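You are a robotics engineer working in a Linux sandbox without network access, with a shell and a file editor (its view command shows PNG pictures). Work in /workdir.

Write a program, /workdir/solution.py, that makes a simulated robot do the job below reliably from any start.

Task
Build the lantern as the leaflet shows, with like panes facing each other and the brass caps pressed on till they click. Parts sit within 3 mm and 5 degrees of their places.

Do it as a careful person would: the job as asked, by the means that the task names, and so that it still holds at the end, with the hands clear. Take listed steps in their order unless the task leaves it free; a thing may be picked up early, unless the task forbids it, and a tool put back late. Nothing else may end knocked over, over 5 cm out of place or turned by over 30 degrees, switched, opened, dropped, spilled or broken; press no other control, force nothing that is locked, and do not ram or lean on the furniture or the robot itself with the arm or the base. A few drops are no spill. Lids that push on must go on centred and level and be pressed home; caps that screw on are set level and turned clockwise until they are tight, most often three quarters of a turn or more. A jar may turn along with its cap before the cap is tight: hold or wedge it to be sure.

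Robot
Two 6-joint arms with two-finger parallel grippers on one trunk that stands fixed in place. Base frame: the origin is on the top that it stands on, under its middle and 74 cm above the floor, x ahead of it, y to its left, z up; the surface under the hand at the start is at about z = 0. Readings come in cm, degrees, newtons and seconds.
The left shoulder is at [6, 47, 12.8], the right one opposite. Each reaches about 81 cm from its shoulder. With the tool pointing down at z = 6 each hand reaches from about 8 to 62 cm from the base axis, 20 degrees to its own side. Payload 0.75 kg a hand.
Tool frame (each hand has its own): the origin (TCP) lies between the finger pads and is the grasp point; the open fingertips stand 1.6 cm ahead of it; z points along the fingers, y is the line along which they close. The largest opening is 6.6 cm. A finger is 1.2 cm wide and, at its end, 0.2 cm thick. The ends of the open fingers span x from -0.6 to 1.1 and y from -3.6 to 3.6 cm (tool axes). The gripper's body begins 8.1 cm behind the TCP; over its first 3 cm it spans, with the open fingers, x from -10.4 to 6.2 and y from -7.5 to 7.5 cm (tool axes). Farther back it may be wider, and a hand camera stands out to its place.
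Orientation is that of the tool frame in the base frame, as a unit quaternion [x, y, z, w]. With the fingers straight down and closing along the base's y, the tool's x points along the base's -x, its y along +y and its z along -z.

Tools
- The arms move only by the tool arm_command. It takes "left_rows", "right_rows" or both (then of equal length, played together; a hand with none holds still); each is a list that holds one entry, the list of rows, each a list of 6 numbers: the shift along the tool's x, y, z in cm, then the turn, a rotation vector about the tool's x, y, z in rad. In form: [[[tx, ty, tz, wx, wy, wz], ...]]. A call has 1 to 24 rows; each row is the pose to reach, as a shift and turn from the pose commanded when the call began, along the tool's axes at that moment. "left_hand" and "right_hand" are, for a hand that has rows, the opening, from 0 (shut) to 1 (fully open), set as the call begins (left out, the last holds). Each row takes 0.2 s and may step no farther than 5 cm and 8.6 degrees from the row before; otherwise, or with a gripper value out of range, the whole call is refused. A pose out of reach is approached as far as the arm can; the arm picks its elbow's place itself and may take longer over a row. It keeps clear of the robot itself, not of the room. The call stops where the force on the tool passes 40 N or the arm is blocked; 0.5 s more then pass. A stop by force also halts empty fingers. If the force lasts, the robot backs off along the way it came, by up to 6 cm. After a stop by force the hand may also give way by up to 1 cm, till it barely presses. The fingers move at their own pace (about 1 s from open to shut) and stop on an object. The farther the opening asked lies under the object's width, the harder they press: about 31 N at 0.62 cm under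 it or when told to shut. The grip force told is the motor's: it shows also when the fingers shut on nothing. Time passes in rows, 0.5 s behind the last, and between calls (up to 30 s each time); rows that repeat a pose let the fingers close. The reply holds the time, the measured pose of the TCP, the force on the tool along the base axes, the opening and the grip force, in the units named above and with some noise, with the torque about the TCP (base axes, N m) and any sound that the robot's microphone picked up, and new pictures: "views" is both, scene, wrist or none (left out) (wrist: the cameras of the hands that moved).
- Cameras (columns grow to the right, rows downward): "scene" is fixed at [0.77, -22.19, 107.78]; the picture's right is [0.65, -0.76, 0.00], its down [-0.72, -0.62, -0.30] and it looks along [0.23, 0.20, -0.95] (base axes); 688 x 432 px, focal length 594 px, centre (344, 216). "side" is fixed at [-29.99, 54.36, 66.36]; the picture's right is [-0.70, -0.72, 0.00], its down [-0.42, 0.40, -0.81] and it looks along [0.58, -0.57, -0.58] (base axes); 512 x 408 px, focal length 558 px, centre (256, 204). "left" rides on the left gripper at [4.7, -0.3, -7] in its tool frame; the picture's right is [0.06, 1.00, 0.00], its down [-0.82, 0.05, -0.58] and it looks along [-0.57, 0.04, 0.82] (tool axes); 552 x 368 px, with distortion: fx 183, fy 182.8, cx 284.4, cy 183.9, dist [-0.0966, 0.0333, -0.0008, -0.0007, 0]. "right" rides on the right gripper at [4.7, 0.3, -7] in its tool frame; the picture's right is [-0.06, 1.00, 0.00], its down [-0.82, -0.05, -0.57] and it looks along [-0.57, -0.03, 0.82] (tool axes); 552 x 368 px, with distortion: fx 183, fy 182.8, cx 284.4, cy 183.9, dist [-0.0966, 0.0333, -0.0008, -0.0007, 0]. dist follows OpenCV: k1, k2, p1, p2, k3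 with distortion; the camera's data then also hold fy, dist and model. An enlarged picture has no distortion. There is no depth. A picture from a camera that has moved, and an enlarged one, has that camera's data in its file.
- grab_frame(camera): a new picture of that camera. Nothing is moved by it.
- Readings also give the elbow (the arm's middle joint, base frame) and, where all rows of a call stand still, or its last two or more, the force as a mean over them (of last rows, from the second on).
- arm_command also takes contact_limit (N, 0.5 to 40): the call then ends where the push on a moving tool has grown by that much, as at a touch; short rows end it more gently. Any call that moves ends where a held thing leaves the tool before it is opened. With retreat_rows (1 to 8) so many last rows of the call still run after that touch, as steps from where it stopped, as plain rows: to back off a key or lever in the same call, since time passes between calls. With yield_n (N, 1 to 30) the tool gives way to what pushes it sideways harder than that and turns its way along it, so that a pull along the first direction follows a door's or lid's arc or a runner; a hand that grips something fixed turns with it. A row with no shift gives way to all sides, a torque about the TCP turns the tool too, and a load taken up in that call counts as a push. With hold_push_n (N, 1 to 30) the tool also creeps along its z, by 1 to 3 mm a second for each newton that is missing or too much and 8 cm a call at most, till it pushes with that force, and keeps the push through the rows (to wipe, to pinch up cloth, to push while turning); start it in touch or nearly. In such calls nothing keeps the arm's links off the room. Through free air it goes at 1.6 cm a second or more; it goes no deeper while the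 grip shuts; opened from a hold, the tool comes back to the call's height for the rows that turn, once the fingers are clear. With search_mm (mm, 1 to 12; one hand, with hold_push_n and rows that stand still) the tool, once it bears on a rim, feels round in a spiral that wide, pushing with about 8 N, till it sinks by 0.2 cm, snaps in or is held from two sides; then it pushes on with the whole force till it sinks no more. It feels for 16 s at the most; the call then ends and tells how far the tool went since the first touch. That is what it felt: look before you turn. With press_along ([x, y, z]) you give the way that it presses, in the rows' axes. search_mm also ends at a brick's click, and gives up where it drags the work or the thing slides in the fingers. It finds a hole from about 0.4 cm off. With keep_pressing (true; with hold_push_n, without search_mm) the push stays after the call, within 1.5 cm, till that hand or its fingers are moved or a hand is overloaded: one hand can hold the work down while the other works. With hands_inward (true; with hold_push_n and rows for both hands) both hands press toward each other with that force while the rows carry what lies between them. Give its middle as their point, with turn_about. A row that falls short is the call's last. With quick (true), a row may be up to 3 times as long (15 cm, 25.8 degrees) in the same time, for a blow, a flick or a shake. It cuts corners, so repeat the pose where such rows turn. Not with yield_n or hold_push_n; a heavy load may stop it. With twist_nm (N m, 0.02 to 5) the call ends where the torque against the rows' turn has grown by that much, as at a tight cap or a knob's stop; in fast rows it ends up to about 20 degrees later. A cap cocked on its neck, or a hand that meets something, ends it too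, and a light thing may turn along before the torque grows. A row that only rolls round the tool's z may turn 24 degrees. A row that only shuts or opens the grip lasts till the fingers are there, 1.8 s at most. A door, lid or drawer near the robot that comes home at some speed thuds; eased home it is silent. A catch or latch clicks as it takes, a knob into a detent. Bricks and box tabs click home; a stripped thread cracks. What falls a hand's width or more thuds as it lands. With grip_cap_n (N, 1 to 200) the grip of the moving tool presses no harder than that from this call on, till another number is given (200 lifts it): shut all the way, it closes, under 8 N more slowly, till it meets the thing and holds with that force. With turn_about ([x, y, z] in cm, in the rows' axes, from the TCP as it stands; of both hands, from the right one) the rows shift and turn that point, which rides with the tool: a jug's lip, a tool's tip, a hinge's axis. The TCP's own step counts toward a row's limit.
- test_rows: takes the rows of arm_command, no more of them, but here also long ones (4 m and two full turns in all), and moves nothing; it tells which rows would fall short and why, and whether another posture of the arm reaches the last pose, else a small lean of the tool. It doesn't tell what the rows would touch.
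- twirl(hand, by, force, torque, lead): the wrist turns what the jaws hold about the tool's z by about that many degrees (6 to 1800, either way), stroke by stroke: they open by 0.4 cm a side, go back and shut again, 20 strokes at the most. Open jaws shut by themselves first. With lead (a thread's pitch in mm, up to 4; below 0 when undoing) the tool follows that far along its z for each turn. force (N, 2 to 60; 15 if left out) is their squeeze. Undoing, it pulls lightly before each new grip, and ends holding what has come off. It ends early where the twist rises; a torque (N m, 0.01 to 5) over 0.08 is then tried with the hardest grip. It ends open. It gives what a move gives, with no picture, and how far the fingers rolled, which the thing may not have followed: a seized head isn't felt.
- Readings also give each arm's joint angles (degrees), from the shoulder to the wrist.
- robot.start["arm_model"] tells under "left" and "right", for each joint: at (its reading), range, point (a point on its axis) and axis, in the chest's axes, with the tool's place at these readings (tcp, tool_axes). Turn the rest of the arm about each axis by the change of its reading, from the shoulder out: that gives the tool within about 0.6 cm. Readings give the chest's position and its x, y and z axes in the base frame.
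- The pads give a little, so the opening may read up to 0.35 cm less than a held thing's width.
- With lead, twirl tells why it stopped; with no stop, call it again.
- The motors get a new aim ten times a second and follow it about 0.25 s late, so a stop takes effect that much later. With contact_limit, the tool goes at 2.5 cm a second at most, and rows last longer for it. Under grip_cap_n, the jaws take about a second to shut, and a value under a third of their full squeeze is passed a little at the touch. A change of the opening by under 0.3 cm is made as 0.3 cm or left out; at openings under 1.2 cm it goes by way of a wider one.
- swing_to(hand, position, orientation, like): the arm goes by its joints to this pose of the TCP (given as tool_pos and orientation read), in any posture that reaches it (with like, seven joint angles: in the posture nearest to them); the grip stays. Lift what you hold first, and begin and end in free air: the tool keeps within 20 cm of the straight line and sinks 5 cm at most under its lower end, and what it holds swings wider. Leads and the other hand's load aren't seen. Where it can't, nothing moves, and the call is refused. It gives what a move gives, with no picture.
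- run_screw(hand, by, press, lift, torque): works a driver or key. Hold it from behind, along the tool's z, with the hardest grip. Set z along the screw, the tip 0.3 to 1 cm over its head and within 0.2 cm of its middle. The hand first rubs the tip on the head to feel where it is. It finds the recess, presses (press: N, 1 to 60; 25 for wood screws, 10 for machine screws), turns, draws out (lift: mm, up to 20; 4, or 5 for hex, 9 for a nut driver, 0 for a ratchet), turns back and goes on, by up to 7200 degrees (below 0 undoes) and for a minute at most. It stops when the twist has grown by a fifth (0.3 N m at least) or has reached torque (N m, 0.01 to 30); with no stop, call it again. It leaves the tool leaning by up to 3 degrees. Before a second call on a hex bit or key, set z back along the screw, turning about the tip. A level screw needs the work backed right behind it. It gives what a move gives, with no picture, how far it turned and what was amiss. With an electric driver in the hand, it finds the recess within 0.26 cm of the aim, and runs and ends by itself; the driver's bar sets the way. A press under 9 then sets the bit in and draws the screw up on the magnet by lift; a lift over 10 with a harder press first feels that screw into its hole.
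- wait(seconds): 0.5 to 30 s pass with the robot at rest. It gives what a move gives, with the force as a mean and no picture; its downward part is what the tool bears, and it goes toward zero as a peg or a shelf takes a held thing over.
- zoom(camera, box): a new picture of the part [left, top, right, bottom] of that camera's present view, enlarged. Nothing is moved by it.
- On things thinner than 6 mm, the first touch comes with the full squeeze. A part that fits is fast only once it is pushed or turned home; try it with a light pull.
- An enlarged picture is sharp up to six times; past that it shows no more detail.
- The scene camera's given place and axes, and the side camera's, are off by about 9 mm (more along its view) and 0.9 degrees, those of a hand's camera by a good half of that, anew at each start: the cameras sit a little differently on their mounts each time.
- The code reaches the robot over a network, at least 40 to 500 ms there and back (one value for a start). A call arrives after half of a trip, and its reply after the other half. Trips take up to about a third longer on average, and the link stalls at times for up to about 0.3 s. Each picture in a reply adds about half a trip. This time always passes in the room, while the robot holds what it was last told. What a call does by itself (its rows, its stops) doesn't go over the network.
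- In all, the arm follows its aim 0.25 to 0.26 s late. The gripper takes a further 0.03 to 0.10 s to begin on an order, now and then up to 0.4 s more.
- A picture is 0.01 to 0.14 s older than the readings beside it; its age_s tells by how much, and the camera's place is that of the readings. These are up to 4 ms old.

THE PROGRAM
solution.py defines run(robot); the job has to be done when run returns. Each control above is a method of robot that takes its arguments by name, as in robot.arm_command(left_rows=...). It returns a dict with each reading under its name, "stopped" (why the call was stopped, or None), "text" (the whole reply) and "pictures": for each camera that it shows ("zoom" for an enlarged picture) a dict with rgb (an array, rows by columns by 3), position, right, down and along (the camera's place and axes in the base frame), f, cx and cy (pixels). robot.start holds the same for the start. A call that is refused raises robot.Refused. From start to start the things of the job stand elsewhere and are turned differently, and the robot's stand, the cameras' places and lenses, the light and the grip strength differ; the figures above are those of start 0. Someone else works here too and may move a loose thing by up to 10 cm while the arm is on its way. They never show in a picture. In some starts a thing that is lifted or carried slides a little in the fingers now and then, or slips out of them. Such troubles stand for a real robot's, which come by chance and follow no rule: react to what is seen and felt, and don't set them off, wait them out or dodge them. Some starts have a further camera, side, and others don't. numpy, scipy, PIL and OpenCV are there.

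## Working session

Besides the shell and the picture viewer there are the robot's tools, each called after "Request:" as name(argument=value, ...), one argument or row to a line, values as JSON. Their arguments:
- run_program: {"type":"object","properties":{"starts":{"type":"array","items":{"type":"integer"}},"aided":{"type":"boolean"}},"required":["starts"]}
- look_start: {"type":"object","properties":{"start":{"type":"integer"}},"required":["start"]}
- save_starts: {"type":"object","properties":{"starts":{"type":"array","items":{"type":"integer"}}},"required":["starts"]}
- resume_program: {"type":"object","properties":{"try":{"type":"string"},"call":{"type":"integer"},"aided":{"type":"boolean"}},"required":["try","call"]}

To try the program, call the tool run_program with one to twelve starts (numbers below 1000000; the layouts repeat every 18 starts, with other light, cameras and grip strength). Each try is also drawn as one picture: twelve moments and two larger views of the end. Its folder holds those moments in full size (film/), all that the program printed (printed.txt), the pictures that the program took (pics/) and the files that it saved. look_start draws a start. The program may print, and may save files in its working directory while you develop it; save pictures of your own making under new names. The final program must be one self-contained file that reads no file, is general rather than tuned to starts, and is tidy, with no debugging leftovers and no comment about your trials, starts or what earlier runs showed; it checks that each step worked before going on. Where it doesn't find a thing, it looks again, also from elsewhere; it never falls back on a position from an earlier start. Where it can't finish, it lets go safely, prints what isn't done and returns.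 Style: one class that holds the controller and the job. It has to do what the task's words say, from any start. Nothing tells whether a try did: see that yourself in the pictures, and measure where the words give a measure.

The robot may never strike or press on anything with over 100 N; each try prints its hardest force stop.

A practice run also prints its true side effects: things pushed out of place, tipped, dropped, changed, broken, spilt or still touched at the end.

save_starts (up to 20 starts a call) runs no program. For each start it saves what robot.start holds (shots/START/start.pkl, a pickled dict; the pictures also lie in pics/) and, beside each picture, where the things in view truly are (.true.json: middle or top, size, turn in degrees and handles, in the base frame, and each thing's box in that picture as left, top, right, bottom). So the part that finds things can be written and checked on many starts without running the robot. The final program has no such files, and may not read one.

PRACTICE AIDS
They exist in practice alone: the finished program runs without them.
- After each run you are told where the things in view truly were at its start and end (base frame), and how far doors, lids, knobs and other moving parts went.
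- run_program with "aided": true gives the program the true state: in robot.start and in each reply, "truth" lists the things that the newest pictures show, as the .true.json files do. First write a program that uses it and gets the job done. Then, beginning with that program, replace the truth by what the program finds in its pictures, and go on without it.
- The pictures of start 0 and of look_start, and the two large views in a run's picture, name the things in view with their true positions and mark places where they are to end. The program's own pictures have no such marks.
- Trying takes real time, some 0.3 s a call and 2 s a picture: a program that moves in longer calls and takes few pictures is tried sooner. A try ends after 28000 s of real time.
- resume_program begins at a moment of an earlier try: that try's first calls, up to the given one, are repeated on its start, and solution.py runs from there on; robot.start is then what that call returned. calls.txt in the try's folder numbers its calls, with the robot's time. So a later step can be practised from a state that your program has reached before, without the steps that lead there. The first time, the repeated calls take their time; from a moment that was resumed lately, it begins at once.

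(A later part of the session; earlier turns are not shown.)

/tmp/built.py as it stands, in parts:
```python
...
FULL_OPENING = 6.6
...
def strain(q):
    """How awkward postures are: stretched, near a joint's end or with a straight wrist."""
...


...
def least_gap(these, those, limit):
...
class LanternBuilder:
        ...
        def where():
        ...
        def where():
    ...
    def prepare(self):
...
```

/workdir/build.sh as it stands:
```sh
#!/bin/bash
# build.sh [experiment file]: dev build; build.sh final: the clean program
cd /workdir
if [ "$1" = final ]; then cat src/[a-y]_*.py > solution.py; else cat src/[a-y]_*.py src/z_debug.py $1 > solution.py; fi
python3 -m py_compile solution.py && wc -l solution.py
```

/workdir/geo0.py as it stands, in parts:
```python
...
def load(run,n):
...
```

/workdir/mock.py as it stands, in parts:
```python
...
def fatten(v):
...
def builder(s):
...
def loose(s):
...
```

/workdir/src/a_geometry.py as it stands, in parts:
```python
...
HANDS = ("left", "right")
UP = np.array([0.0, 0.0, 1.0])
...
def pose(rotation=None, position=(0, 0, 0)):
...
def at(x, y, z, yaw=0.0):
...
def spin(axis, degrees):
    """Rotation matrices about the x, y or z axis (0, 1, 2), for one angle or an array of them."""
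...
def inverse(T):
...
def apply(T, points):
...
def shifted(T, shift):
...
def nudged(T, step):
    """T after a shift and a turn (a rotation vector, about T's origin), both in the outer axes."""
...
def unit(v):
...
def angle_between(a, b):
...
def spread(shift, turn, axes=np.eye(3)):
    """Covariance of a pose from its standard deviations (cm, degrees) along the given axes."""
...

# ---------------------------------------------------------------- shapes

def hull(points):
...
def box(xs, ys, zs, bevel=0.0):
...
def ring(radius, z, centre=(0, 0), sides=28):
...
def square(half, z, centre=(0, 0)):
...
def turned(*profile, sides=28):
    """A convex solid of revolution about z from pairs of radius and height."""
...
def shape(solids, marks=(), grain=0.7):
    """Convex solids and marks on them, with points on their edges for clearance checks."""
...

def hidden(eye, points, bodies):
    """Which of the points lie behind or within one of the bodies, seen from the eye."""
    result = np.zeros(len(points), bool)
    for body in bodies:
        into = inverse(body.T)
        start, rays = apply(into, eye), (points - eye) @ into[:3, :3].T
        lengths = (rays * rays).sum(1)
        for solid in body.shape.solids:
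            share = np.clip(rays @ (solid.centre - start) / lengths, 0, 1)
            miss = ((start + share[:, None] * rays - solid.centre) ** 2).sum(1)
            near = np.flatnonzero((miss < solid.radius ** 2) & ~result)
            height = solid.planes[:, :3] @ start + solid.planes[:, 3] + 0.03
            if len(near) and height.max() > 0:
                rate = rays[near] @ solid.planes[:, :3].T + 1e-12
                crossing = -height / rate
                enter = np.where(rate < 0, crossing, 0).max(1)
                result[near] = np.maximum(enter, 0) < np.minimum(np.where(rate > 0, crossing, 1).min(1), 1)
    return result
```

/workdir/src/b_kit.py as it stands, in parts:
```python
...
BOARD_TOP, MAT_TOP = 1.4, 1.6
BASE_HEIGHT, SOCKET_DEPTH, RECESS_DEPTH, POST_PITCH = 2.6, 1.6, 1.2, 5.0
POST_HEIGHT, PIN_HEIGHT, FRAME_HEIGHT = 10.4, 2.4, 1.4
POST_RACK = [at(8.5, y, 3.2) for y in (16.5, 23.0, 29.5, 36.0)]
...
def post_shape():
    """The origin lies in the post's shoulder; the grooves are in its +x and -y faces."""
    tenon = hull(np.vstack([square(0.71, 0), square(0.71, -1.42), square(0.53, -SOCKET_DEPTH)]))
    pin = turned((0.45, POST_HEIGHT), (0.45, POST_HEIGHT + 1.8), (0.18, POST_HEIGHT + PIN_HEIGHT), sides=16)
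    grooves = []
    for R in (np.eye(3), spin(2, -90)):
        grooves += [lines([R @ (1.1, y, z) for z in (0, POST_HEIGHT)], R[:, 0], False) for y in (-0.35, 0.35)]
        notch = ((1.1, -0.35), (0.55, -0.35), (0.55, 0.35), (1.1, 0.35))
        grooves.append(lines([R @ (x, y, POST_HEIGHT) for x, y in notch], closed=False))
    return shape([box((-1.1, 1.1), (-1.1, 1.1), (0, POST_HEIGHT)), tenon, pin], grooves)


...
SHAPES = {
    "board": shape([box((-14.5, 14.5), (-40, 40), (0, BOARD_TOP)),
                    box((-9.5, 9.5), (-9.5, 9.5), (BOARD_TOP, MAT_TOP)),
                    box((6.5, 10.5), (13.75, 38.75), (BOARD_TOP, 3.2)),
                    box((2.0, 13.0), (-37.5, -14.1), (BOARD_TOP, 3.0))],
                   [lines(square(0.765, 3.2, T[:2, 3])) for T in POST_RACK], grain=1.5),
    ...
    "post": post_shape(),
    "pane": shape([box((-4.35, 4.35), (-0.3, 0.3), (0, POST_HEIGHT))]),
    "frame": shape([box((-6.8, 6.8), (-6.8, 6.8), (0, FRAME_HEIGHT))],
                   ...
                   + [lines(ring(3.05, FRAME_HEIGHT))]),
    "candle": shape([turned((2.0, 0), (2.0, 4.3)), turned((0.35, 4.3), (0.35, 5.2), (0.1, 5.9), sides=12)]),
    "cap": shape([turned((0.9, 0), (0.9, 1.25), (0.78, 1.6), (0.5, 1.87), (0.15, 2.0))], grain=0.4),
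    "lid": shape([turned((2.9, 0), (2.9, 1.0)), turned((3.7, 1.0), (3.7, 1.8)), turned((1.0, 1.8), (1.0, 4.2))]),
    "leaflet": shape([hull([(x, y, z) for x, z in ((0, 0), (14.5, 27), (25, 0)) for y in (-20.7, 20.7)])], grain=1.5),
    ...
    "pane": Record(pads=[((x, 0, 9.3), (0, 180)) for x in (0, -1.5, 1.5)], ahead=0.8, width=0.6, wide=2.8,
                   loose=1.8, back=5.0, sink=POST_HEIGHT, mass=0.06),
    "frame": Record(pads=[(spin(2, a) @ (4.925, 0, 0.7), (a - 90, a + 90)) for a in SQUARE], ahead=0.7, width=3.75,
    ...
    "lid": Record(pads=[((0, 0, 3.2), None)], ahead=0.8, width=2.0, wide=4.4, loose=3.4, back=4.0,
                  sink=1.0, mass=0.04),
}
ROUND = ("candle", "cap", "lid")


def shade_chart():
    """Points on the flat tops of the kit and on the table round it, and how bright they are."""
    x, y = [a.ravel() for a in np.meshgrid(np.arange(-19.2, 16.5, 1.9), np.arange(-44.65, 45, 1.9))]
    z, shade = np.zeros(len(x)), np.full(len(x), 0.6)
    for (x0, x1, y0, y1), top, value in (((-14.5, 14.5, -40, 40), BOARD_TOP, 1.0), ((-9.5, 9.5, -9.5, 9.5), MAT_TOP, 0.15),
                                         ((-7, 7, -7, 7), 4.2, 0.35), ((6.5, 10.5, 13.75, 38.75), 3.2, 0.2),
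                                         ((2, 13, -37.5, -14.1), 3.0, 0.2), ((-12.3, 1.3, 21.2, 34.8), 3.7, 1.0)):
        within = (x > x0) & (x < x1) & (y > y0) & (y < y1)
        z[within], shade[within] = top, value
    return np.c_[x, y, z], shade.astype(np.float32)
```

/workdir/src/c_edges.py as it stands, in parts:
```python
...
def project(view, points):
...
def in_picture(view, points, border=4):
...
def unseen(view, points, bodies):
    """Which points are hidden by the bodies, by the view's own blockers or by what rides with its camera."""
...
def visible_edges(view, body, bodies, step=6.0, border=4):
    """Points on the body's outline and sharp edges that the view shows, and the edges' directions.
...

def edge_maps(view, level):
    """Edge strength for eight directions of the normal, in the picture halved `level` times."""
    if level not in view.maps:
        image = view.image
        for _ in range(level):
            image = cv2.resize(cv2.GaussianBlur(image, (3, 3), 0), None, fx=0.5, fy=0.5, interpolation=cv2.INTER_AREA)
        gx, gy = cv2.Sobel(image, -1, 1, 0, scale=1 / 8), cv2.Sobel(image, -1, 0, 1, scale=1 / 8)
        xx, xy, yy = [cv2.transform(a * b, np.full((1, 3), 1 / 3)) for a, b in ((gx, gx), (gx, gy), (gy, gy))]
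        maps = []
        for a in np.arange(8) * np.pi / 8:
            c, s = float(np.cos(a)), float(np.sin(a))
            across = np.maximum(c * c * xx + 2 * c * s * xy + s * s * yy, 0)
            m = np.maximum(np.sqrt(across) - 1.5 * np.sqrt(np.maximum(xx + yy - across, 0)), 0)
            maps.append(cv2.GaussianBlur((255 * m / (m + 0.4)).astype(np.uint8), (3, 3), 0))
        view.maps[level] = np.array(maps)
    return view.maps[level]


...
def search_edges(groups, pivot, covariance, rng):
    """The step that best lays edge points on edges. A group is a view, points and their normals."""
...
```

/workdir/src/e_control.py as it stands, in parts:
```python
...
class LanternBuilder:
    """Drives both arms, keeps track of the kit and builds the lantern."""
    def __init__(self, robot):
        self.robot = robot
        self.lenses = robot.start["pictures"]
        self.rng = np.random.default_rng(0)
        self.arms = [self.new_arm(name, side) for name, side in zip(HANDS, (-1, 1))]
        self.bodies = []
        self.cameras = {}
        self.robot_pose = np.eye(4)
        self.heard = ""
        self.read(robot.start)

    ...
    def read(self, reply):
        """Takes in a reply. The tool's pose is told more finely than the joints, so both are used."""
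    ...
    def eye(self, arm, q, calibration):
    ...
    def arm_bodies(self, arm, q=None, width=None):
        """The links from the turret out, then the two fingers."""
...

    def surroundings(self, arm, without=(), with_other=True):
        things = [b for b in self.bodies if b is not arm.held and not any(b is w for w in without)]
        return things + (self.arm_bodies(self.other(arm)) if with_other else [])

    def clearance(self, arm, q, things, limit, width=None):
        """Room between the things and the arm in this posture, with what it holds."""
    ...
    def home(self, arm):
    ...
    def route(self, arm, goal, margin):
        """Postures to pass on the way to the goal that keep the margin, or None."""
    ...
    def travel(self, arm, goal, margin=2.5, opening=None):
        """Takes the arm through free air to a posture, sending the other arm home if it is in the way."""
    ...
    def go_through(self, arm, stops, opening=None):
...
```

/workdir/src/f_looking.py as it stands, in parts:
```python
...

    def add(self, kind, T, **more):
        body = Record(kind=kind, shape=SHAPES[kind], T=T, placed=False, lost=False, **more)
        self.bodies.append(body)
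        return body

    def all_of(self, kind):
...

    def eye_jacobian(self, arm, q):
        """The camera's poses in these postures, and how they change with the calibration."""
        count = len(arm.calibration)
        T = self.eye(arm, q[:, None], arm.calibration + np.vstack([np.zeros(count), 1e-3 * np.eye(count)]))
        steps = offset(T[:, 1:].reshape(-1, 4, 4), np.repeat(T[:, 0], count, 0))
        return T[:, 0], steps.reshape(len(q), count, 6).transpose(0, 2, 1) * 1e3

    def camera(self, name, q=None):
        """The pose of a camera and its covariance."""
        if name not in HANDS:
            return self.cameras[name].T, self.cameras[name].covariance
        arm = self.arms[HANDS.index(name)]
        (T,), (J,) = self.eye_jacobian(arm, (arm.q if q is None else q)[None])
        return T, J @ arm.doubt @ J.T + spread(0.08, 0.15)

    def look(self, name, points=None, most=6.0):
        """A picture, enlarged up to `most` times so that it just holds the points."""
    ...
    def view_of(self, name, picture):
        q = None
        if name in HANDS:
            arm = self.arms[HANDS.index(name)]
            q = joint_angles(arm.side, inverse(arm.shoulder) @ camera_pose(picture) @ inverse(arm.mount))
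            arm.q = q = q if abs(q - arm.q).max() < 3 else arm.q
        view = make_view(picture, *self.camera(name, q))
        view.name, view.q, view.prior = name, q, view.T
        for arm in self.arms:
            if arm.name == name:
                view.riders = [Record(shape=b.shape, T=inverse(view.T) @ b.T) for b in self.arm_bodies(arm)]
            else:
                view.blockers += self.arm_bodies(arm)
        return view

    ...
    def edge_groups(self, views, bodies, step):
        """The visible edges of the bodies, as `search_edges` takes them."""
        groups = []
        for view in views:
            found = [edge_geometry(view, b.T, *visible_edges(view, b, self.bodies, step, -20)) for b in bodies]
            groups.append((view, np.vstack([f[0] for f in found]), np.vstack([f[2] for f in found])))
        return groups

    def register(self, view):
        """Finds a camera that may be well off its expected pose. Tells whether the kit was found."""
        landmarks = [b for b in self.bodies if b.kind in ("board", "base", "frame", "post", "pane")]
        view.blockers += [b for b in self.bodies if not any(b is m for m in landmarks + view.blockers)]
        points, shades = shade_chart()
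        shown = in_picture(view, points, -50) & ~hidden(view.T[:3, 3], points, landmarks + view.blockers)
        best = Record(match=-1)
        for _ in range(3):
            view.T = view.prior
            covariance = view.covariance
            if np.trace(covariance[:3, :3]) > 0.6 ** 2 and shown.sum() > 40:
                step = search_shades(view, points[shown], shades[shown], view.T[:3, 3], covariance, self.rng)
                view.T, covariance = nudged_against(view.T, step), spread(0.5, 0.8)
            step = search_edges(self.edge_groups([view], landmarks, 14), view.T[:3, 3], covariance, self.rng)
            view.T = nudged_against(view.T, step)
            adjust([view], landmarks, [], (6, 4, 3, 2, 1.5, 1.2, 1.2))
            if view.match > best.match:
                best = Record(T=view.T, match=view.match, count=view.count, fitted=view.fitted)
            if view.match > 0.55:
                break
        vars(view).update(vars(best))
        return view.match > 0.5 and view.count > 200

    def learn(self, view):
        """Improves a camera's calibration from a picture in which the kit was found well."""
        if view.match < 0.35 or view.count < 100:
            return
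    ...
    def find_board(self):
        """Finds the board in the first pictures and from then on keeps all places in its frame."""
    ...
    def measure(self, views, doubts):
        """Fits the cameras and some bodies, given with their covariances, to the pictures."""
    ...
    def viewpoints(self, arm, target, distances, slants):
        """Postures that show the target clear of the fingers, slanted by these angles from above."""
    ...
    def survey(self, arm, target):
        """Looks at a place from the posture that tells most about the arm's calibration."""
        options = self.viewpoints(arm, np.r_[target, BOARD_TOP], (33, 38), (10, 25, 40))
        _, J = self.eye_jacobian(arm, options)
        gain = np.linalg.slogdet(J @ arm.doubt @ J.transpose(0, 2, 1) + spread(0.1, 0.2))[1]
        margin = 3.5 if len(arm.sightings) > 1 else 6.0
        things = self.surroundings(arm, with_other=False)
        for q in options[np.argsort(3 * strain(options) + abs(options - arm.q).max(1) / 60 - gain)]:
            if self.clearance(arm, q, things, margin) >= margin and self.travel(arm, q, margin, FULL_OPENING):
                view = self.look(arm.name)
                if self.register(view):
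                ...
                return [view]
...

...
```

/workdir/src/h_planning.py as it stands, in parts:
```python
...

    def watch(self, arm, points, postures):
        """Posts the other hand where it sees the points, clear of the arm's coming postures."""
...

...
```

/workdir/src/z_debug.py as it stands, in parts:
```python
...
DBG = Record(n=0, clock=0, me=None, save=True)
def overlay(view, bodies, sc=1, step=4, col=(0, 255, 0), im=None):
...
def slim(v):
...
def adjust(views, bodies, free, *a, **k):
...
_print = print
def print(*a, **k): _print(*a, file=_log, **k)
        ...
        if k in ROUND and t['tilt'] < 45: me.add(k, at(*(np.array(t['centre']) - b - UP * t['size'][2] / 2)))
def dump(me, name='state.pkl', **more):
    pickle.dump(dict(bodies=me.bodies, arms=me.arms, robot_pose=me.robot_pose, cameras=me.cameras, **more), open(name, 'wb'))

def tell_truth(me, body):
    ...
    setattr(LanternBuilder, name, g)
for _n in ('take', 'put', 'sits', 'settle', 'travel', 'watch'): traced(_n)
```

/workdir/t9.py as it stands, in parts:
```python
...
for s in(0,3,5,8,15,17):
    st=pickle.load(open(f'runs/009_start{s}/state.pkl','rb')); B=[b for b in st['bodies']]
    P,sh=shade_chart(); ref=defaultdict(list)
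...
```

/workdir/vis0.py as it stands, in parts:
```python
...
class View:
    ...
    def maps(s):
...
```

View /workdir/v/a.png

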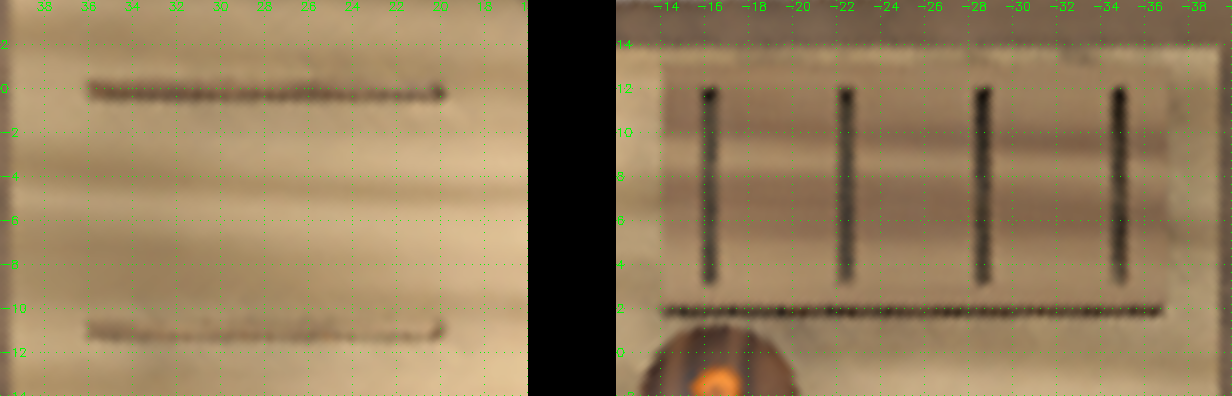

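```bash
cd /workdir; python3 - <<'EOF'
import re
def sub(path, old, new, count=1):
    s=open(path).read(); assert old in s, (path, old); open(path,'w').write(s.replace(old,new,count))
# geometry
sub('src/a_geometry.py','''# ---------------------------------------------------------------- shapes
''','''def about(covariance, lever):
    """The covariance of a pose that shifts and turns about a point; its origin lies `lever` from there."""
    carry = np.eye(6)
    carry[:3, 3:] = np.cross(np.eye(3), lever).T
    return carry @ covariance @ carry.T


# ---------------------------------------------------------------- shapes
''')
s=open('src/a_geometry.py').read().rstrip('\n')+'''


def floor_under(points, bodies):
    """The height of the highest surface of the bodies that is below each point or round it."""
    floor = np.zeros(len(points))
    for body in bodies:
        for solid in body.shape.solids:
            normals = solid.planes[:, :3] @ body.T[:3, :3].T
            rise = normals[:, 2] + 1e-9
            z = (normals @ body.T[:3, 3] - solid.planes[:, 3] - points[:, :2] @ normals[:, :2].T) / rise
            top, bottom = z[:, rise > 0].min(1), z[:, rise < 0].max(1)
            floor = np.where((bottom < top) & (bottom < points[:, 2]), np.maximum(floor, top), floor)
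    return floor


'''
open('src/a_geometry.py','w').write(s)
# kit
k='src/b_kit.py'
sub(k,'2.6, 1.6, 1.2, 5.0','2.6, 1.6, 1.6, 5.0')
sub(k,'POST_HEIGHT, PIN_HEIGHT, FRAME_HEIGHT = 10.4, 2.4, 1.4','POST_HEIGHT, PIN_HEIGHT, PANE_HEIGHT, FRAME_HEIGHT, PLUG_HEIGHT = 10.5, 2.3, 10.4, 1.4, 0.8')
sub(k,'(0.45, POST_HEIGHT + 1.8)','(0.45, POST_HEIGHT + 1.7)')
sub(k,'''box((2.0, 13.0), (-37.5, -14.1), (BOARD_TOP, 3.0))],''','''box((2.0, 13.0), (-37.5, -14.1), (BOARD_TOP, 3.0)),
                    box((-11.5, -10.5), (20, 36), (BOARD_TOP, 2.3)), box((-0.5, 0.5), (20, 36), (BOARD_TOP, 2.3))],''')
sub(k,'(-0.3, 0.3), (0, POST_HEIGHT))','(-0.3, 0.3), (0, PANE_HEIGHT))')
sub(k,'turned((2.0, 0), (2.0, 4.3)), turned((0.35, 4.3), (0.35, 5.2), (0.1, 5.9), sides=12)','turned((2.0, 0), (2.0, 4.0)), turned((0.25, 4.0), (0.45, 4.7), (0.1, 5.9), sides=12)')
sub(k,'turned((2.9, 0), (2.9, 1.0)), turned((3.7, 1.0), (3.7, 1.8)), turned((1.0, 1.8), (1.0, 4.2))])','''turned((2.7, 0), (2.9, 0.3), (2.9, PLUG_HEIGHT)), turned((3.7, PLUG_HEIGHT), (3.7, 1.4), (1.0, 2.0)),
                  turned((1.0, 2.0), (1.0, 4.0), (0.8, 4.2))])''')
sub(k,'sink=POST_HEIGHT, mass=0.06','sink=POST_HEIGHT, mass=0.06')
sub(k,'''                  sink=1.0, mass=0.04),
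}
''','''                  sink=PLUG_HEIGHT, mass=0.04),
    "dome": Record(pads=[((0, 0, 2.5), None)], ahead=1.6, wide=0.45, loose=0.45, back=2.5, sink=0),
}
''')
sub(k,'''ROUND = ("candle", "cap", "lid")
''','''ROUND = ("candle", "cap", "lid")

# What gives each kind of part away: its tint, points that have it, and the tilts at which it comes to rest.
LOOKS = {
    "candle": Record(tint="white", points=np.vstack([ring(r, z, sides=8) for r in (0.8, 1.4) for z in (2.2, 3.6)]), tilts=(0, 90)),
    "post": Record(tint="brass", points=np.vstack([ring(0.2, POST_HEIGHT + z, sides=4) for z in (0.5, 1.0, 1.5)]), tilts=(90,)),
    "pane": Record(tint=None, points=np.array(list(itertools.product((-3, -1, 1, 3), (0,), (1.7, 4, 6.4, 8.7)))), tilts=(90,)),
    "frame": Record(tint=None, points=square(5, 0.7), tilts=(0,)),
    "cap": Record(tint="brass", points=np.vstack([ring(0.6, z, sides=8) for z in (0.3, 0.9, 1.4)]), tilts=(0, 90)),
    "lid": Record(tint="orange", points=np.vstack([ring(0.6, z, sides=8) for z in (2.8, 3.7)]), tilts=(0, 22)),
}
''')
# edges
sub('src/c_edges.py','''def edge_maps(view, level):''','''def colour_terms(rgb):
    """Logarithms of the green, and of the red and the blue as shares of the green."""
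    logs = np.log(rgb.astype(np.float32) + 6)
    return logs[..., [1, 0, 2]] - logs[..., 1:2] * np.float32((0, 1, 1))


def tinted(view, tint, board_colour):
    """The pixels of a tint, judged against the colour that the board has in this camera."""
    if tint not in view.maps:
        light, red, blue = np.moveaxis(colour_terms(cv2.blur(view.rgb, (3, 3))) - board_colour, -1, 0)
        warm, reddish = blue < -0.28, red > 0.2 + 0.17 * np.minimum(-blue, 1)
        view.maps.update(brass=warm & ~reddish, orange=warm & reddish, teal=(red < -0.4) & (light > -2),
                         white=(blue > 0.1) & (red < -0.05) & (light > -0.15))
    return view.maps[tint]


def edge_maps(view, level):''')
sub('src/e_control.py','''        self.cameras = {}
''','''        self.cameras = {}
        self.board_colours = {}
''')
f='src/f_looking.py'
sub(f,'''        body = Record(kind=kind, shape=SHAPES[kind], T=T, placed=False, lost=False, **more)
        self.bodies.append(body)
        return body
''','''        self.bodies.append(new_part(kind, T))
        return self.bodies[-1]
''')
sub(f,'def add(self, kind, T, **more):','def add(self, kind, T):')
sub(k,'''def shade_chart():''','''def new_part(kind, T=None):
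    return Record(kind=kind, shape=SHAPES[kind], T=T, placed=False, lost=T is None, misses=[],
                  tint=LOOKS[kind].tint if kind in LOOKS else None)


def shade_chart():''')
sub(f,'''        vars(view).update(vars(best))
''','''        vars(view).update(vars(best))
        bare = points[(shades == 1) & in_picture(view, points)]
        column, row = project(view, bare[~unseen(view, bare, self.bodies)]).astype(int).T
        if len(row) > 30:
            self.board_colours.setdefault(view.name, []).append(np.median(colour_terms(view.rgb[row, column]), 0))
''')
sub(f,'''visible_edges(view, b, self.bodies, step, -20)) for b in bodies]''','''visible_edges(view, b, self.bodies, step, -20)) for b in bodies]''')
EOF
cat > src/g_finding.py <<'EOF'

    # ------------------------------------------------------------ finding parts

    def tint_map(self, view, tint):
        return tinted(view, tint, np.median(self.board_colours.get(view.name) or self.board_colours["scene"], 0))

    def tint_share(self, part, views, tint=None):
        """The share of the part's telling points that show its tint."""
        points, found = apply(part.T, LOOKS[part.kind].points), [[]]
        for view in views if tint or part.tint else ():
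            shown = in_picture(view, points) & ~unseen(view, points, self.without(part))
            column, row = project(view, points[shown]).astype(int).T
            found.append(self.tint_map(view, tint or part.tint)[row, column])
        found = np.concatenate(found)
        return found.sum() / (len(found) + 1)

    def overviews(self):
        """Fresh pictures of the table: from the fixed cameras first, then from hands that go round it."""
        for arm in self.arms:
            self.travel(arm, self.home(arm), opening=FULL_OPENING)
        fields = [np.array(list(itertools.product((-26, 24), (y - 17, y + 17), (2,)))) for y in (-38, -8, 22)]
        views = [self.look(name, field) for name in self.cameras for field in fields]
        for view in views:
            self.measure([view], [])
        yield views
        for places in (((11, 0), (-14, 5), (15, 26), (-12, 30)), ((0, 0), (0, 14), (5, 42), (-22, 18), (-24, -6))):
            views = []
            for arm in self.arms:
                for x, y in places:
                    views += self.survey(arm, (x, -arm.side * y))
                self.travel(arm, self.home(arm))
            yield views

    def traces(self, part, views):
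        """Places where the part's tint shows and nothing that is known explains it, the clearest first."""
        corner, cell, areas = np.array([-40.0, -70.0]), 0.5, np.zeros((150, 260), np.float32)
        height = 3.0 if part.kind in ("candle", "lid") else 1.0
        for view in views:
            uv = 2 * np.argwhere(self.tint_map(view, part.tint)[::2, ::2])[:, ::-1]
            stride = len(uv) // 4000 + 1
            rays = np.c_[(uv[::stride] - view.centre) / view.f, np.ones(len(uv[::stride]))] @ view.T[:3, :3].T
            rays = rays[unit(rays)[:, 2] < -0.45]
            seen = np.zeros_like(areas)
            for level in {BOARD_TOP / 2, 3.6, self.frame.T[2, 3] + FRAME_HEIGHT if self.frame.placed else 3.6}:
                depth = (level + height - view.T[2, 3]) / rays[:, 2]
                points = view.T[:3, 3] + depth[:, None] * rays
                index = np.floor((points[:, :2] - corner) / cell).astype(int)
                keep = np.flatnonzero((depth > 5) & ((index >= 0) & (index < areas.shape)).all(1))
                keep = keep[abs(floor_under(points[keep], self.bodies) - level) < 1]
                keep = keep[~unseen(view, points[keep], self.bodies)]
                np.add.at(seen, tuple(index[keep].T), stride * (2 * depth[keep] / view.f) ** 2)
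            areas += cv2.GaussianBlur(np.minimum(seen, 0.5), (0, 0), 3 if part.kind in ("candle", "pane") else 1.5)
        places = []
        while len(places) < 5 and areas.max() > 0.025:
            i, j = np.unravel_index(areas.argmax(), areas.shape)
            places.append(corner + (np.array([i, j]) + 0.5) * cell)
            cv2.circle(areas, (int(j), int(i)), 6, 0, -1)
        return places

    def resting(self, part, place):
        """The poses in which a part may lie with its telling points at the place."""
        looks, poses = LOOKS[part.kind], []
        for tilt in looks.tilts:
            for heading in range(0, 360 if tilt or part.kind not in ROUND else 1, 30):
                R = spin(2, heading) @ spin(0, tilt)
                T = pose(R, np.r_[place, 40] - R @ looks.points.mean(0))
                points = apply(T, part.shape.points)
                poses.append(shifted(T, (floor_under(points, self.bodies) - points[:, 2]).max() * UP))
        return poses

    def likeliest(self, part, views, guesses, doubt):
        """Gives the part the pose that fits best, starting from each guess. Tells how well it fits."""
        steady = [Record(**{**vars(view), "prior": view.T, "covariance": view.fitted,
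                            "blockers": view.blockers + self.without(part)}) for view in views]
        results = []
        for T in guesses:
            part.T = part.prior = T
            part.covariance = about(doubt, -T[:3, :3] @ LOOKS[part.kind].points.mean(0))
            part.T = nudged(T, search_edges(self.edge_groups(views, [part], 7), T[:3, 3], part.covariance, self.rng))
            for view, original in zip(steady, views):
                view.T = original.T
            adjust(steady, [part], [part], (3, 2, 1.5, 1.2))
            results.append((part.match * min(part.count / 30, 1) + 0.4 * self.tint_share(part, views), part.T))
        score, part.T = max(results, key=lambda result: result[0])
        return score

    def examine(self, part, guesses, doubt):
        """Looks from two sides for the part in one of these poses. Tells whether it is there."""
        points = np.vstack([apply(T, part.shape.points[::len(part.shape.points) // 12]) for T in guesses])
        middle = points.mean(0)
        frame = np.array(list(itertools.product(*zip(points.min(0) - 1.5, points.max(0) + 1.5))))
        sights = (points + middle) / 2
        views = self.pictures_of(sights, frame, self.cameras)
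        self.bodies.append(part)
        part.T = guesses[0]
        if views and part.tint and max(self.tint_share(Record(**{**vars(part), "T": T}), views) for T in guesses) < 0:
            views = []
        for arm in sorted(self.arms, key=lambda arm: arm.side * middle[1]) * 2:
            if sum(view.name in HANDS for view in views) == 0 or len(views) < 2:
                if self.post_hand(arm, sights, views[-1].T[:3, 3] if views else middle, (30, 42, 55), without=part):
                    views.append(self.look(arm.name, frame + 2 * np.sign(frame - middle)))
        self.bodies = self.without(part)
        if not views:
            return False
        self.measure(views, [])
        self.bodies.append(part)
        self.likeliest(part, views, guesses, doubt)
        part.lost = self.likeliest(part, views, [part.T], spread(0.15, 4)) < 0.5
        if part.lost:
            self.bodies = self.without(part)
        return not part.lost

    def search(self, part, guesses=(), views=()):
        """Looks for a part where it is likely to be, then all over the table. Tells whether it was found."""
        self.bodies = self.without(part)
        if any(self.examine(part, [T], spread((0.3, 0.3, 0.2), 3)) for T in guesses):
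            return True
        for pictures in itertools.chain([views], self.overviews()):
            for place in self.traces(part, pictures):
                if self.examine(part, self.resting(part, place), spread((0.6, 0.6, 0.2), (7, 7, 12))):
                    return True
        return False
EOF
python3 - <<'EOF'
def sub(path, old, new, count=1):
    s=open(path).read(); assert old in s, (path, old); open(path,'w').write(s.replace(old,new,count))
sub('/workdir/src/g_finding.py','''        if views and part.tint and max(self.tint_share(Record(**{**vars(part), "T": T}), views) for T in guesses) < 0:
            views = []
''','')
sub('/workdir/src/f_looking.py','''    def eye_jacobian''','''    def without(self, *parts):
        return [b for b in self.bodies if not any(b is part for part in parts)]

    def eye_jacobian''')
sub('/workdir/src/e_control.py','''    def surroundings(self, arm, without=(), with_other=True):
        things = [b for b in self.bodies if b is not arm.held and not any(b is w for w in without)]
        return things + (self.arm_bodies(self.other(arm)) if with_other else [])
''','''    def surroundings(self, arm):
        return self.without(arm.held) + self.arm_bodies(self.other(arm))
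''')
sub('/workdir/src/f_looking.py','things = self.surroundings(arm, with_other=False)','things = self.bodies')
s=open('/workdir/src/h_planning.py').read()
s=s[:s.index('    def watch(')]+'''    def post_hand(self, arm, points, other_eye, slants, coming=(), without=None):
        """Takes a free hand to where it sees the points from another side than the other eye does."""
        target = points.mean(0)
        options = np.vstack([arm.q, self.viewpoints(arm, target, (19, 25, 32), slants)])
        screens = self.without(without) + self.arm_bodies(self.other(arm))
        taken = unit(target - other_eye)
        scores, shares = [], {}
        for k, (q, T) in enumerate(zip(options, self.eye(arm, options, arm.calibration))):
            key = T[:3, 3].round(1).tobytes()
            if key not in shares:
                shares[key] = 1 - hidden(T[:3, 3], points, screens).mean()
            sight = target - T[:3, 3]
            useful = angle_between(sight, T[:3, :3] @ spin(0, 20)[:, 2]) < 22 and shares[key] > 0.1
            scores.append(useful * (20 + 6 * shares[key] - np.linalg.norm(sight) / 14 - strain(q)
                                    - abs(angle_between(sight, -UP) - slants[1]) / 30 - 2 * (unit(sight) @ taken) ** 4
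                                    - abs(q - arm.q).max() / 90 + 0.2 * (k == 0)))
        things = self.surroundings(arm) + list(coming)
        for k in np.argsort(np.nan_to_num(scores))[::-1][:150]:
            if scores[k] > 0 and self.clearance(arm, options[k], things, 3.0, FULL_OPENING) >= 3.0:
                if k == 0 or self.go_through(arm, self.route(arm, options[k], 2.5), FULL_OPENING):
                    return True
        return False

    def watch(self, arm, points, postures):
        """Posts the other hand where it sees the points, clear of the arm's coming postures."""
        other = self.other(arm)
        coming = [b for q in postures for b in self.arm_bodies(arm, q)]
        if not self.post_hand(other, points, self.camera(arm.name)[0][:3, 3], (45, 58, 70), coming, arm.held):
            if self.clearance(other, other.q, coming, 3.0) < 3.0:
                self.travel(other, self.home(other))

    def pictures_of(self, points, frame, names=None, without=None):
        """Pictures that hold the frame, from the cameras that see a good part of the points."""
        views = []
        screens = self.without(without) + [b for arm in self.arms for b in self.arm_bodies(arm)]
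        for name in (*HANDS, *self.cameras) if names is None else names:
            T, lens = self.camera(name)[0], self.lenses[name]
            probe = Record(T=T, f=lens["f"], centre=np.array([lens["cx"], lens["cy"]]),
                           size=np.array(lens["rgb"].shape[1::-1]))
            shown = in_picture(probe, points) & ~hidden(T[:3, 3], points, screens)
            if shown.mean() > (0.15 if name in HANDS else 0.5):
                views.append(self.look(name, frame))
        return views
'''
open('/workdir/src/h_planning.py','w').write(s)
sub('/workdir/src/z_debug.py',"'travel', 'watch')","'travel', 'post_hand', 'examine')")
EOF
cat >> src/z_debug.py <<'EOF'

_likeliest = LanternBuilder.likeliest
def likeliest(self, part, views, guesses, doubt):
    old, DBG.save = DBG.save, False
    try: s = _likeliest(self, part, views, guesses, doubt)
    finally: DBG.save = old
    if DBG.save:
        print('   likeliest', part.kind, len(guesses), 'score %.2f tint %.2f' % (s, self.tint_share(part, views)), apply(part.T, part.shape.centre), part.T[:3, 2], [v.name for v in views])
        DBG.n += 1
        if len(guesses) > 1: pickle.dump(dict(views=[slim(v) for v in views], guesses=guesses, doubt=doubt, part=part, bodies=self.bodies, colours=self.board_colours), open('ov/like%03d.pkl' % DBG.n, 'wb'))
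        else: cv2.imwrite('ov/%03d_%s.jpg' % (DBG.n, part.kind), np.hstack([cv2.copyMakeBorder(overlay(v, [part]), 0, max(w.size[1] for w in views) - v.size[1], 0, 0, 0) for v in views]), [cv2.IMWRITE_JPEG_QUALITY, 92, cv2.IMWRITE_JPEG_SAMPLING_FACTOR, cv2.IMWRITE_JPEG_SAMPLING_FACTOR_444])
    return s
LanternBuilder.likeliest = likeliest
EOF
sed -i "s/^def dump(me, name='state.pkl', \*\*more):/def dump(me, name='state.pkl', **more):\n    more.update(board_colours=me.board_colours)/" src/z_debug.py
cat > t11.py <<'EOF'
exec(open('mock.py').read())
for s in map(int,sys.argv[1:]):
    st=pickle.load(open(f'runs/009_start{s}/state.pkl','rb')); me=builder(s); me.find_board()
    me.robot_pose=st['robot_pose']; views=[fatten(v) for v in st['views'] if v.match>.5]
    for v in views:
        v.riders=[]
        if v.name in HANDS:
            a=me.arms[HANDS.index(v.name)]; v.riders=[Record(shape=b.shape,T=inverse(me.camera(a.name)[0])@b.T) for b in me.arm_bodies(a)]
    L=loose(s); print('==',s,[(t.kind,t.c[:2].round(0).tolist(),t.tilt) for t in L])
    for kind in('lid','candle','cap'):
        t0=time.time(); part=new_part(kind); P=me.traces(part,views)
        print(kind,[(p.tolist(),round(min(np.linalg.norm(t.c[:2]-p) for t in L if t.kind==kind),1)) for p in P],'%.1fs'%(time.time()-t0))
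        if kind!='cap' and P:
            me.bodies.append(part); part.T=at(0,0,-50); g=me.resting(part,P[0]); sc=me.likeliest(part,[v for v in views if v.name=='scene'],g,spread((0.6, 0.6, 0.2), (7, 7, 12))); print('   ',round(sc,2),apply(part.T,part.shape.centre),part.T[:3,2],'%.1fs'%(time.time()-t0))
EOF
python3 t11.py 0 3 5 8 15 17 2>&1 | sed 's/np.float64//g'
```

```text
== 0 [('candle', [3.0, 14.0], 0), ('lid', [-2.0, -17.0], 0), ('cap', [-6.0, -37.0], 0), ('cap', [13.0, -42.0], 0), ('cap', [11.0, 10.0], 0), ('cap', [12.0, 0.0], 0)]
lid [([-2.25, -16.75], (0.2)), ([9.75, -15.25], (12.3)), ([4.25, -17.25], (6.7)), ([3.25, -28.25], (12.7)), ([6.75, -14.75], (9.4))] 0.3s
    1.1 [ -2.6  -16.87   4.05] [-0.02  0.07  1.  ] 1.5s
candle [([16.75, 0.25], (19.4)), ([17.25, -5.75], (24.4)), ([16.25, -2.75], (21.4)), ([16.25, 3.25], (17.0)), ([16.75, -8.75], (26.7))] 0.4s
    0.83 [15.62  0.62  6.48] [-0.93 -0.01 -0.37] 1.2s
cap [([12.75, 0.25], (0.4)), ([10.75, 9.75], (0.2)), ([-6.25, -37.75], (0.4)), ([12.25, -41.75], (0.6)), ([26.25, 38.75], (33.0))] 0.2s
== 3 [('candle', [-18.0, -17.0], 0), ('lid', [-10.0, -27.0], 0), ('cap', [14.0, -9.0], 0), ('cap', [9.0, -45.0], 89), ('cap', [-12.0, -0.0], 0), ('cap', [17.0, -26.0], 0)]
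lid [([-10.25, -27.75], (0.4)), ([7.75, -15.75], (21.2)), ([4.75, -15.25], (19.1)), ([10.75, -16.25], (23.6)), ([9.25, -27.75], (19.3))] 0.2s
    1.16 [-10.03 -27.43   3.49] [ 0.   -0.01  1.  ] 1.4s
candle [([18.75, 2.25], (42.0)), ([18.75, -1.25], (40.5)), ([19.25, 5.25], (43.9)), ([18.25, -4.25], (38.9)), ([-18.25, -17.75], (0.4))] 0.4s
    0.74 [19.04  3.64  4.02] [ 0.12  0.98 -0.14] 1.4s
cap [([14.25, -9.25], (0.5)), ([-11.75, -0.25], (0.1)), ([16.25, -25.25], (0.6)), ([8.75, -45.25], (0.7)), ([26.75, 38.25], (49.1))] 0.1s
== 5 [('candle', [-20.0, -4.0], 90), ('lid', [-16.0, -24.0], 20), ('cap', [1.0, 14.0], 0), ('cap', [-5.0, -24.0], 0), ('cap', [10.0, 7.0], 0), ('cap', [-10.0, -3.0], 8)]
lid [([-16.75, -23.75], (0.3)), ([8.75, -15.25], (26.7)), ([5.25, -15.25], (23.4)), ([3.75, -27.25], (20.5)), ([11.75, -15.75], (29.4))] 0.2s
    1.07 [-16.56 -23.93   2.95] [-0.37  0.02  0.93] 0.9s
candle [([19.25, 3.75], (40.4)), ([19.25, 0.25], (39.9)), ([19.75, -2.75], (40.3)), ([-19.25, -3.75], (1.3)), ([18.75, 6.75], (40.6))] 0.3s
    0.84 [20.23  2.45  5.1 ] [0.91 0.03 0.42] 0.9s
cap [([10.75, 7.25], (0.4)), ([-10.25, -2.75], (0.1)), ([-5.25, -23.75], (0.1)), ([1.25, 14.75], (0.4)), ([26.25, 39.25], (35.4))] 0.1s
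== 8 [('candle', [-14.0, -8.0], 0), ('lid', [-17.0, -25.0], 19), ('cap', [17.0, -28.0], 0), ('cap', [0.0, -25.0], 0), ('cap', [1.0, 19.0], 0), ('cap', [-11.0, -2.0], 0)]
lid [([-16.75, -25.25], (0.1)), ([8.75, -15.25], (27.4)), ([5.25, -15.25], (24.1)), ([4.25, -18.25], (22.1)), ([3.75, -28.25], (20.7))] 0.1s
    1.04 [-16.8  -25.18   5.84] [-0.38  0.    0.92] 0.9s
candle [([20.75, -1.75], (35.6)), ([-14.75, -8.25], (0.5)), ([20.25, 1.25], (35.8)), ([20.25, -4.75], (34.7)), ([20.75, -17.25], (36.2))] 0.2s
    0.81 [19.38 -3.08  7.79] [-0.97  0.   -0.25] 0.9s
cap [([0.75, -24.75], (0.3)), ([-10.75, -1.75], (0.2)), ([0.75, 18.75], (0.2)), ([16.75, -28.25], (0.4)), ([-6.25, 28.75], (12.3))] 0.1s
== 15 [('candle', [1.0, 15.0], 0), ('lid', [3.0, -43.0], 6), ('cap', [-11.0, -35.0], 0), ('cap', [0.0, -24.0], 0), ('cap', [-4.0, -23.0], 0), ('cap', [16.0, -30.0], 0)]
lid [([3.25, -43.25], (0.2)), ([10.25, -15.75], (28.4)), ([10.25, -28.25], (16.5)), ([7.25, -16.25], (27.3)), ([3.25, -16.25], (27.1))] 0.3s
    1.04 [  3.2  -43.25   2.76] [ 0.01 -0.11  0.99] 1.2s
candle [([20.25, -14.25], (35.1)), ([19.75, 0.25], (23.8)), ([19.25, 3.25], (21.6)), ([19.75, -11.25], (32.3)), ([19.25, -2.75], (25.5))] 0.3s
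    0.86 [ 19.24 -16.53   5.01] [ 0.05 -1.   -0.07] 1.2s
cap [([-3.25, -23.25], (0.4)), ([0.75, -24.25], (0.4)), ([15.75, -29.75], (0.2)), ([-11.25, -34.75], (0.1)), ([23.75, 40.75], (69.2))] 0.1s
== 17 [('candle', [20.0, 25.0], 90), ('lid', [-10.0, -36.0], 0), ('cap', [14.0, 3.0], 0), ('cap', [-5.0, 10.0], 8), ('cap', [-16.0, -20.0], 90), ('cap', [11.0, -4.0], 0)]
lid [([-9.75, -36.25], (0.4)), ([7.75, -15.75], (26.9)), ([4.25, -15.75], (24.8)), ([5.75, -27.75], (17.8)), ([10.75, -15.25], (29.3))] 0.2s
    1.13 [-10.04 -36.04   3.5 ] [ 0. -0.  1.] 1.1s
candle [([17.75, 0.25], (24.8)), ([17.75, -3.25], (28.3)), ([18.25, -6.25], (31.3)), ([18.75, 24.75], (0.8)), ([17.25, 3.25], (21.9))] 0.3s
    0.73 [17.65 -0.68  5.83] [0.97 0.05 0.25] 0.8s
cap [([14.25, 3.25], (0.4)), ([11.25, -3.75], (0.2)), ([-4.75, 10.25], (0.2)), ([-15.25, -19.75], (0.4)), ([26.75, 38.25], (37.3))] 0.1s
```

```bash
cd /workdir; cat > ed.py <<'EOF'
def sub(path, old, new, count=1):
    path='/workdir/src/'+path if not path.startswith('/') else path
    s=open(path).read(); assert old in s, (path, old); open(path,'w').write(s.replace(old,new,count))
EOF
python3 - <<'EOF'
from ed import sub
sub('a_geometry.py','''def hidden(eye, points, bodies):
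    """Which of the points lie behind or within one of the bodies, seen from the eye."""''','''def hidden(eye, points, bodies, grown=-0.03):
    """Which of the points lie behind or within one of the bodies, grown by so much, seen from the eye."""''')
sub('a_geometry.py','(miss < solid.radius ** 2)','(miss < (solid.radius + grown) ** 2)')
sub('a_geometry.py','solid.planes[:, 3] + 0.03','solid.planes[:, 3] - grown')
g='g_finding.py'
sub(g,'''        for view in views:
            uv = 2''','''        colourful = [b for b in self.bodies if b.kind not in FLOORS]
        for view in views:
            uv = 2''')
sub(g,'''            rays = rays[unit(rays)[:, 2] < -0.45]
''','''            rays = rays[unit(rays)[:, 2] < -0.45]
            rays = rays[~hidden(view.T[:3, 3], view.T[:3, 3] - rays * view.T[2, 3] / rays[:, 2:], colourful, 0.5)]
''')
sub(g,'''                points = apply(T, part.shape.points)
                poses.append(shifted(T, (floor_under(points, self.bodies) - points[:, 2]).max() * UP))
''','''                points = apply(T, part.shape.points)
                floor = floor_under(points, [b for b in self.bodies if b.kind in FLOORS])
                levels = np.percentile(floor, (15, 85), method="nearest")
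                poses += [shifted(T, (level - points[:, 2].min()) * UP) for level in levels[int(np.ptp(levels) < 0.5):]]
''')
sub(g,'''            results.append((part.match * min(part.count / 30, 1) + 0.4 * self.tint_share(part, views), part.T))
''','''            afloat = max(abs(least_gap([part], self.without(part), 2.0)) - 0.3, 0)
            results.append((part.match * min(part.count / 30, 1) + 0.3 * (self.tint_share(part, views) - afloat), part.T))
''')
sub(g,'spread((0.6, 0.6, 0.2), (7, 7, 12))','spread((0.6, 0.6, 0.3), (7, 7, 12))')
sub('b_kit.py','''ROUND = ("candle", "cap", "lid")
''','''ROUND = ("candle", "cap", "lid")
FLOORS = ("table", "board", "base", "frame")
''')
EOF
python3 t11.py 0 3 5 8 15 17 2>&1 | sed 's/np.float64//g' | grep -v "^==" | cut -c1-150
cat > x4.py <<'EOF'
def run(robot):
    me=LanternBuilder(robot); t0=time.process_time()
    th=robot.start['truth']; DBG.origin=np.array([t for t in th if t['name'] == 'lantern base'][0]['centre']) * [1, 1, 0]
    try:
        views=me.prepare(); views+=next(me.overviews())
        for kind in('lid','candle','cap','cap','cap','cap'):
            part=new_part(kind); ok=me.search(part,views=views); DBG.truth=th
            print('FOUND',kind,ok,DBG.clock)
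            if ok: tell_truth(me,part)
        dump(me)
    except Exception: traceback.print_exc(file=_log); _print('EXC')
    finally: _print('clock',DBG.clock,'cpu',time.process_time()-t0)
EOF
./build.sh x4.py
```

```text
lid [([-2.25, -16.75], (0.2)), ([-2.75, -19.75], (2.9)), ([-1.75, -13.75], (3.2)), ([23.75, 35.75], (58.8)), ([0.25, -0.25], (16.9))] 0.2s
    0.98 [ -2.6  -16.87   4.05] [-0.02  0.07  1.  ] 1.0s
candle [([3.75, 14.25], (0.6)), ([-0.75, -57.75], (72.1)), ([-3.75, -58.25], (72.8)), ([-1.25, -54.75], (69.1)), ([4.25, 17.25], (3.2))] 0.2s
    1.05 [ 3.23 14.25  4.32] [-0.01 -0.01  1.  ] 0.7s
cap [([12.75, 0.25], (0.4)), ([10.75, 9.75], (0.2)), ([-6.25, -37.75], (0.4)), ([12.25, -41.75], (0.6)), ([26.25, 38.75], (33.0))] 0.1s
lid [([-10.25, -27.75], (0.4)), ([-10.75, -30.75], (3.4)), ([0.25, -1.25], (28.1)), ([11.25, -18.25], (23.1)), ([-7.75, -29.75], (3.3))] 0.2s
    1.06 [-10.03 -27.43   3.49] [ 0.   -0.01  1.  ] 1.0s
candle [([-18.25, -17.75], (0.4)), ([-18.75, -14.75], (2.7)), ([-21.25, -17.25], (2.9)), ([-11.75, -55.25], (38.4)), ([-12.25, -58.25], (41.3))] 0.2s
    1.07 [-18.42 -17.45   2.91] [ 0.   -0.01  1.  ] 0.9s
cap [([14.25, -9.25], (0.5)), ([-11.75, -0.25], (0.1)), ([8.75, -45.25], (0.7)), ([16.75, -25.25], (0.5)), ([27.25, 37.75], (48.7))] 0.1s
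lid [([-16.75, -23.75], (0.3)), ([23.25, 35.75], (71.7)), ([25.25, 38.25], (74.9)), ([-17.25, -26.75], (2.9)), ([-19.75, -24.25], (3.3))] 0.2s
    0.96 [-16.56 -23.96   2.95] [-0.37 -0.01  0.93] 1.2s
candle [([-19.25, -3.75], (1.3)), ([-22.25, -3.25], (1.8)), ([-19.75, -0.75], (2.9)), ([-16.75, -1.75], (4.1)), ([-18.75, -6.75], (3.7))] 0.2s
    1.05 [-20.35  -3.51   1.98] [-0.99  0.11 -0.12] 0.9s
cap [([10.75, 7.25], (0.4)), ([-10.25, -2.75], (0.1)), ([-5.25, -23.75], (0.1)), ([1.25, 14.75], (0.4)), ([26.25, 39.25], (35.4))] 0.1s
lid [([11.25, 36.25], (67.6)), ([11.25, 32.75], (64.4)), ([2.25, 31.25], (59.6)), ([11.25, 29.25], (61.3)), ([-1.25, 0.75], (30.3))] 0.1s
    0.02 [ 9.94 35.52  4.32] [0.21 0.31 0.93] 1.0s
candle [([-14.75, -8.25], (0.5)), ([-13.25, -55.75], (47.7)), ([-10.75, -57.75], (49.8)), ([-8.75, -60.25], (52.4)), ([-7.75, -57.25], (49.6))] 0.1s
    1.12 [-14.35  -8.01   4.35] [-0.02 -0.04  1.  ] 1.3s
cap [([0.75, -24.75], (0.3)), ([-10.75, -1.75], (0.2)), ([0.75, 18.75], (0.2)), ([16.75, -28.25], (0.4)), ([-6.25, 28.75], (12.3))] 0.1s
lid [([3.25, -43.25], (0.2)), ([0.25, 0.25], (43.7))] 0.2s
    0.94 [  3.2  -43.25   2.76] [ 0.01 -0.11  0.99] 0.8s
candle [([1.75, 15.75], (0.8)), ([-1.75, -55.25], (70.5)), ([-4.75, -54.75], (70.2)), ([1.25, -54.75], (70.0)), ([-7.75, -55.25], (71.0))] 0.2s
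    1.05 [ 1.21 15.23  4.31] [ 0. -0.  1.] 0.8s
cap [([-3.25, -23.25], (0.4)), ([0.75, -24.25], (0.4)), ([-11.25, -34.75], (0.1)), ([15.75, -29.75], (0.2)), ([23.75, 40.75], (69.2))] 0.1s
lid [([-9.75, -36.25], (0.4)), ([-9.25, -39.25], (3.3))] 0.2s
    1.03 [-10.04 -36.04   3.5 ] [ 0. -0.  1.] 0.9s
candle [([18.75, 24.75], (0.8)), ([-15.75, -55.25], (87.7)), ([-1.25, -54.25], (81.9)), ([-13.25, -57.25], (88.5)), ([1.75, -54.75], (81.7))] 0.2s
    1.02 [19.5  25.02  2.08] [1.   0.09 0.03] 0.6s
cap [([14.25, 3.25], (0.4)), ([11.25, -3.75], (0.2)), ([-4.75, 10.25], (0.2)), ([-15.25, -19.75], (0.4)), ([24.25, 40.25], (38.5))] 0.1s
1723 solution.py
```

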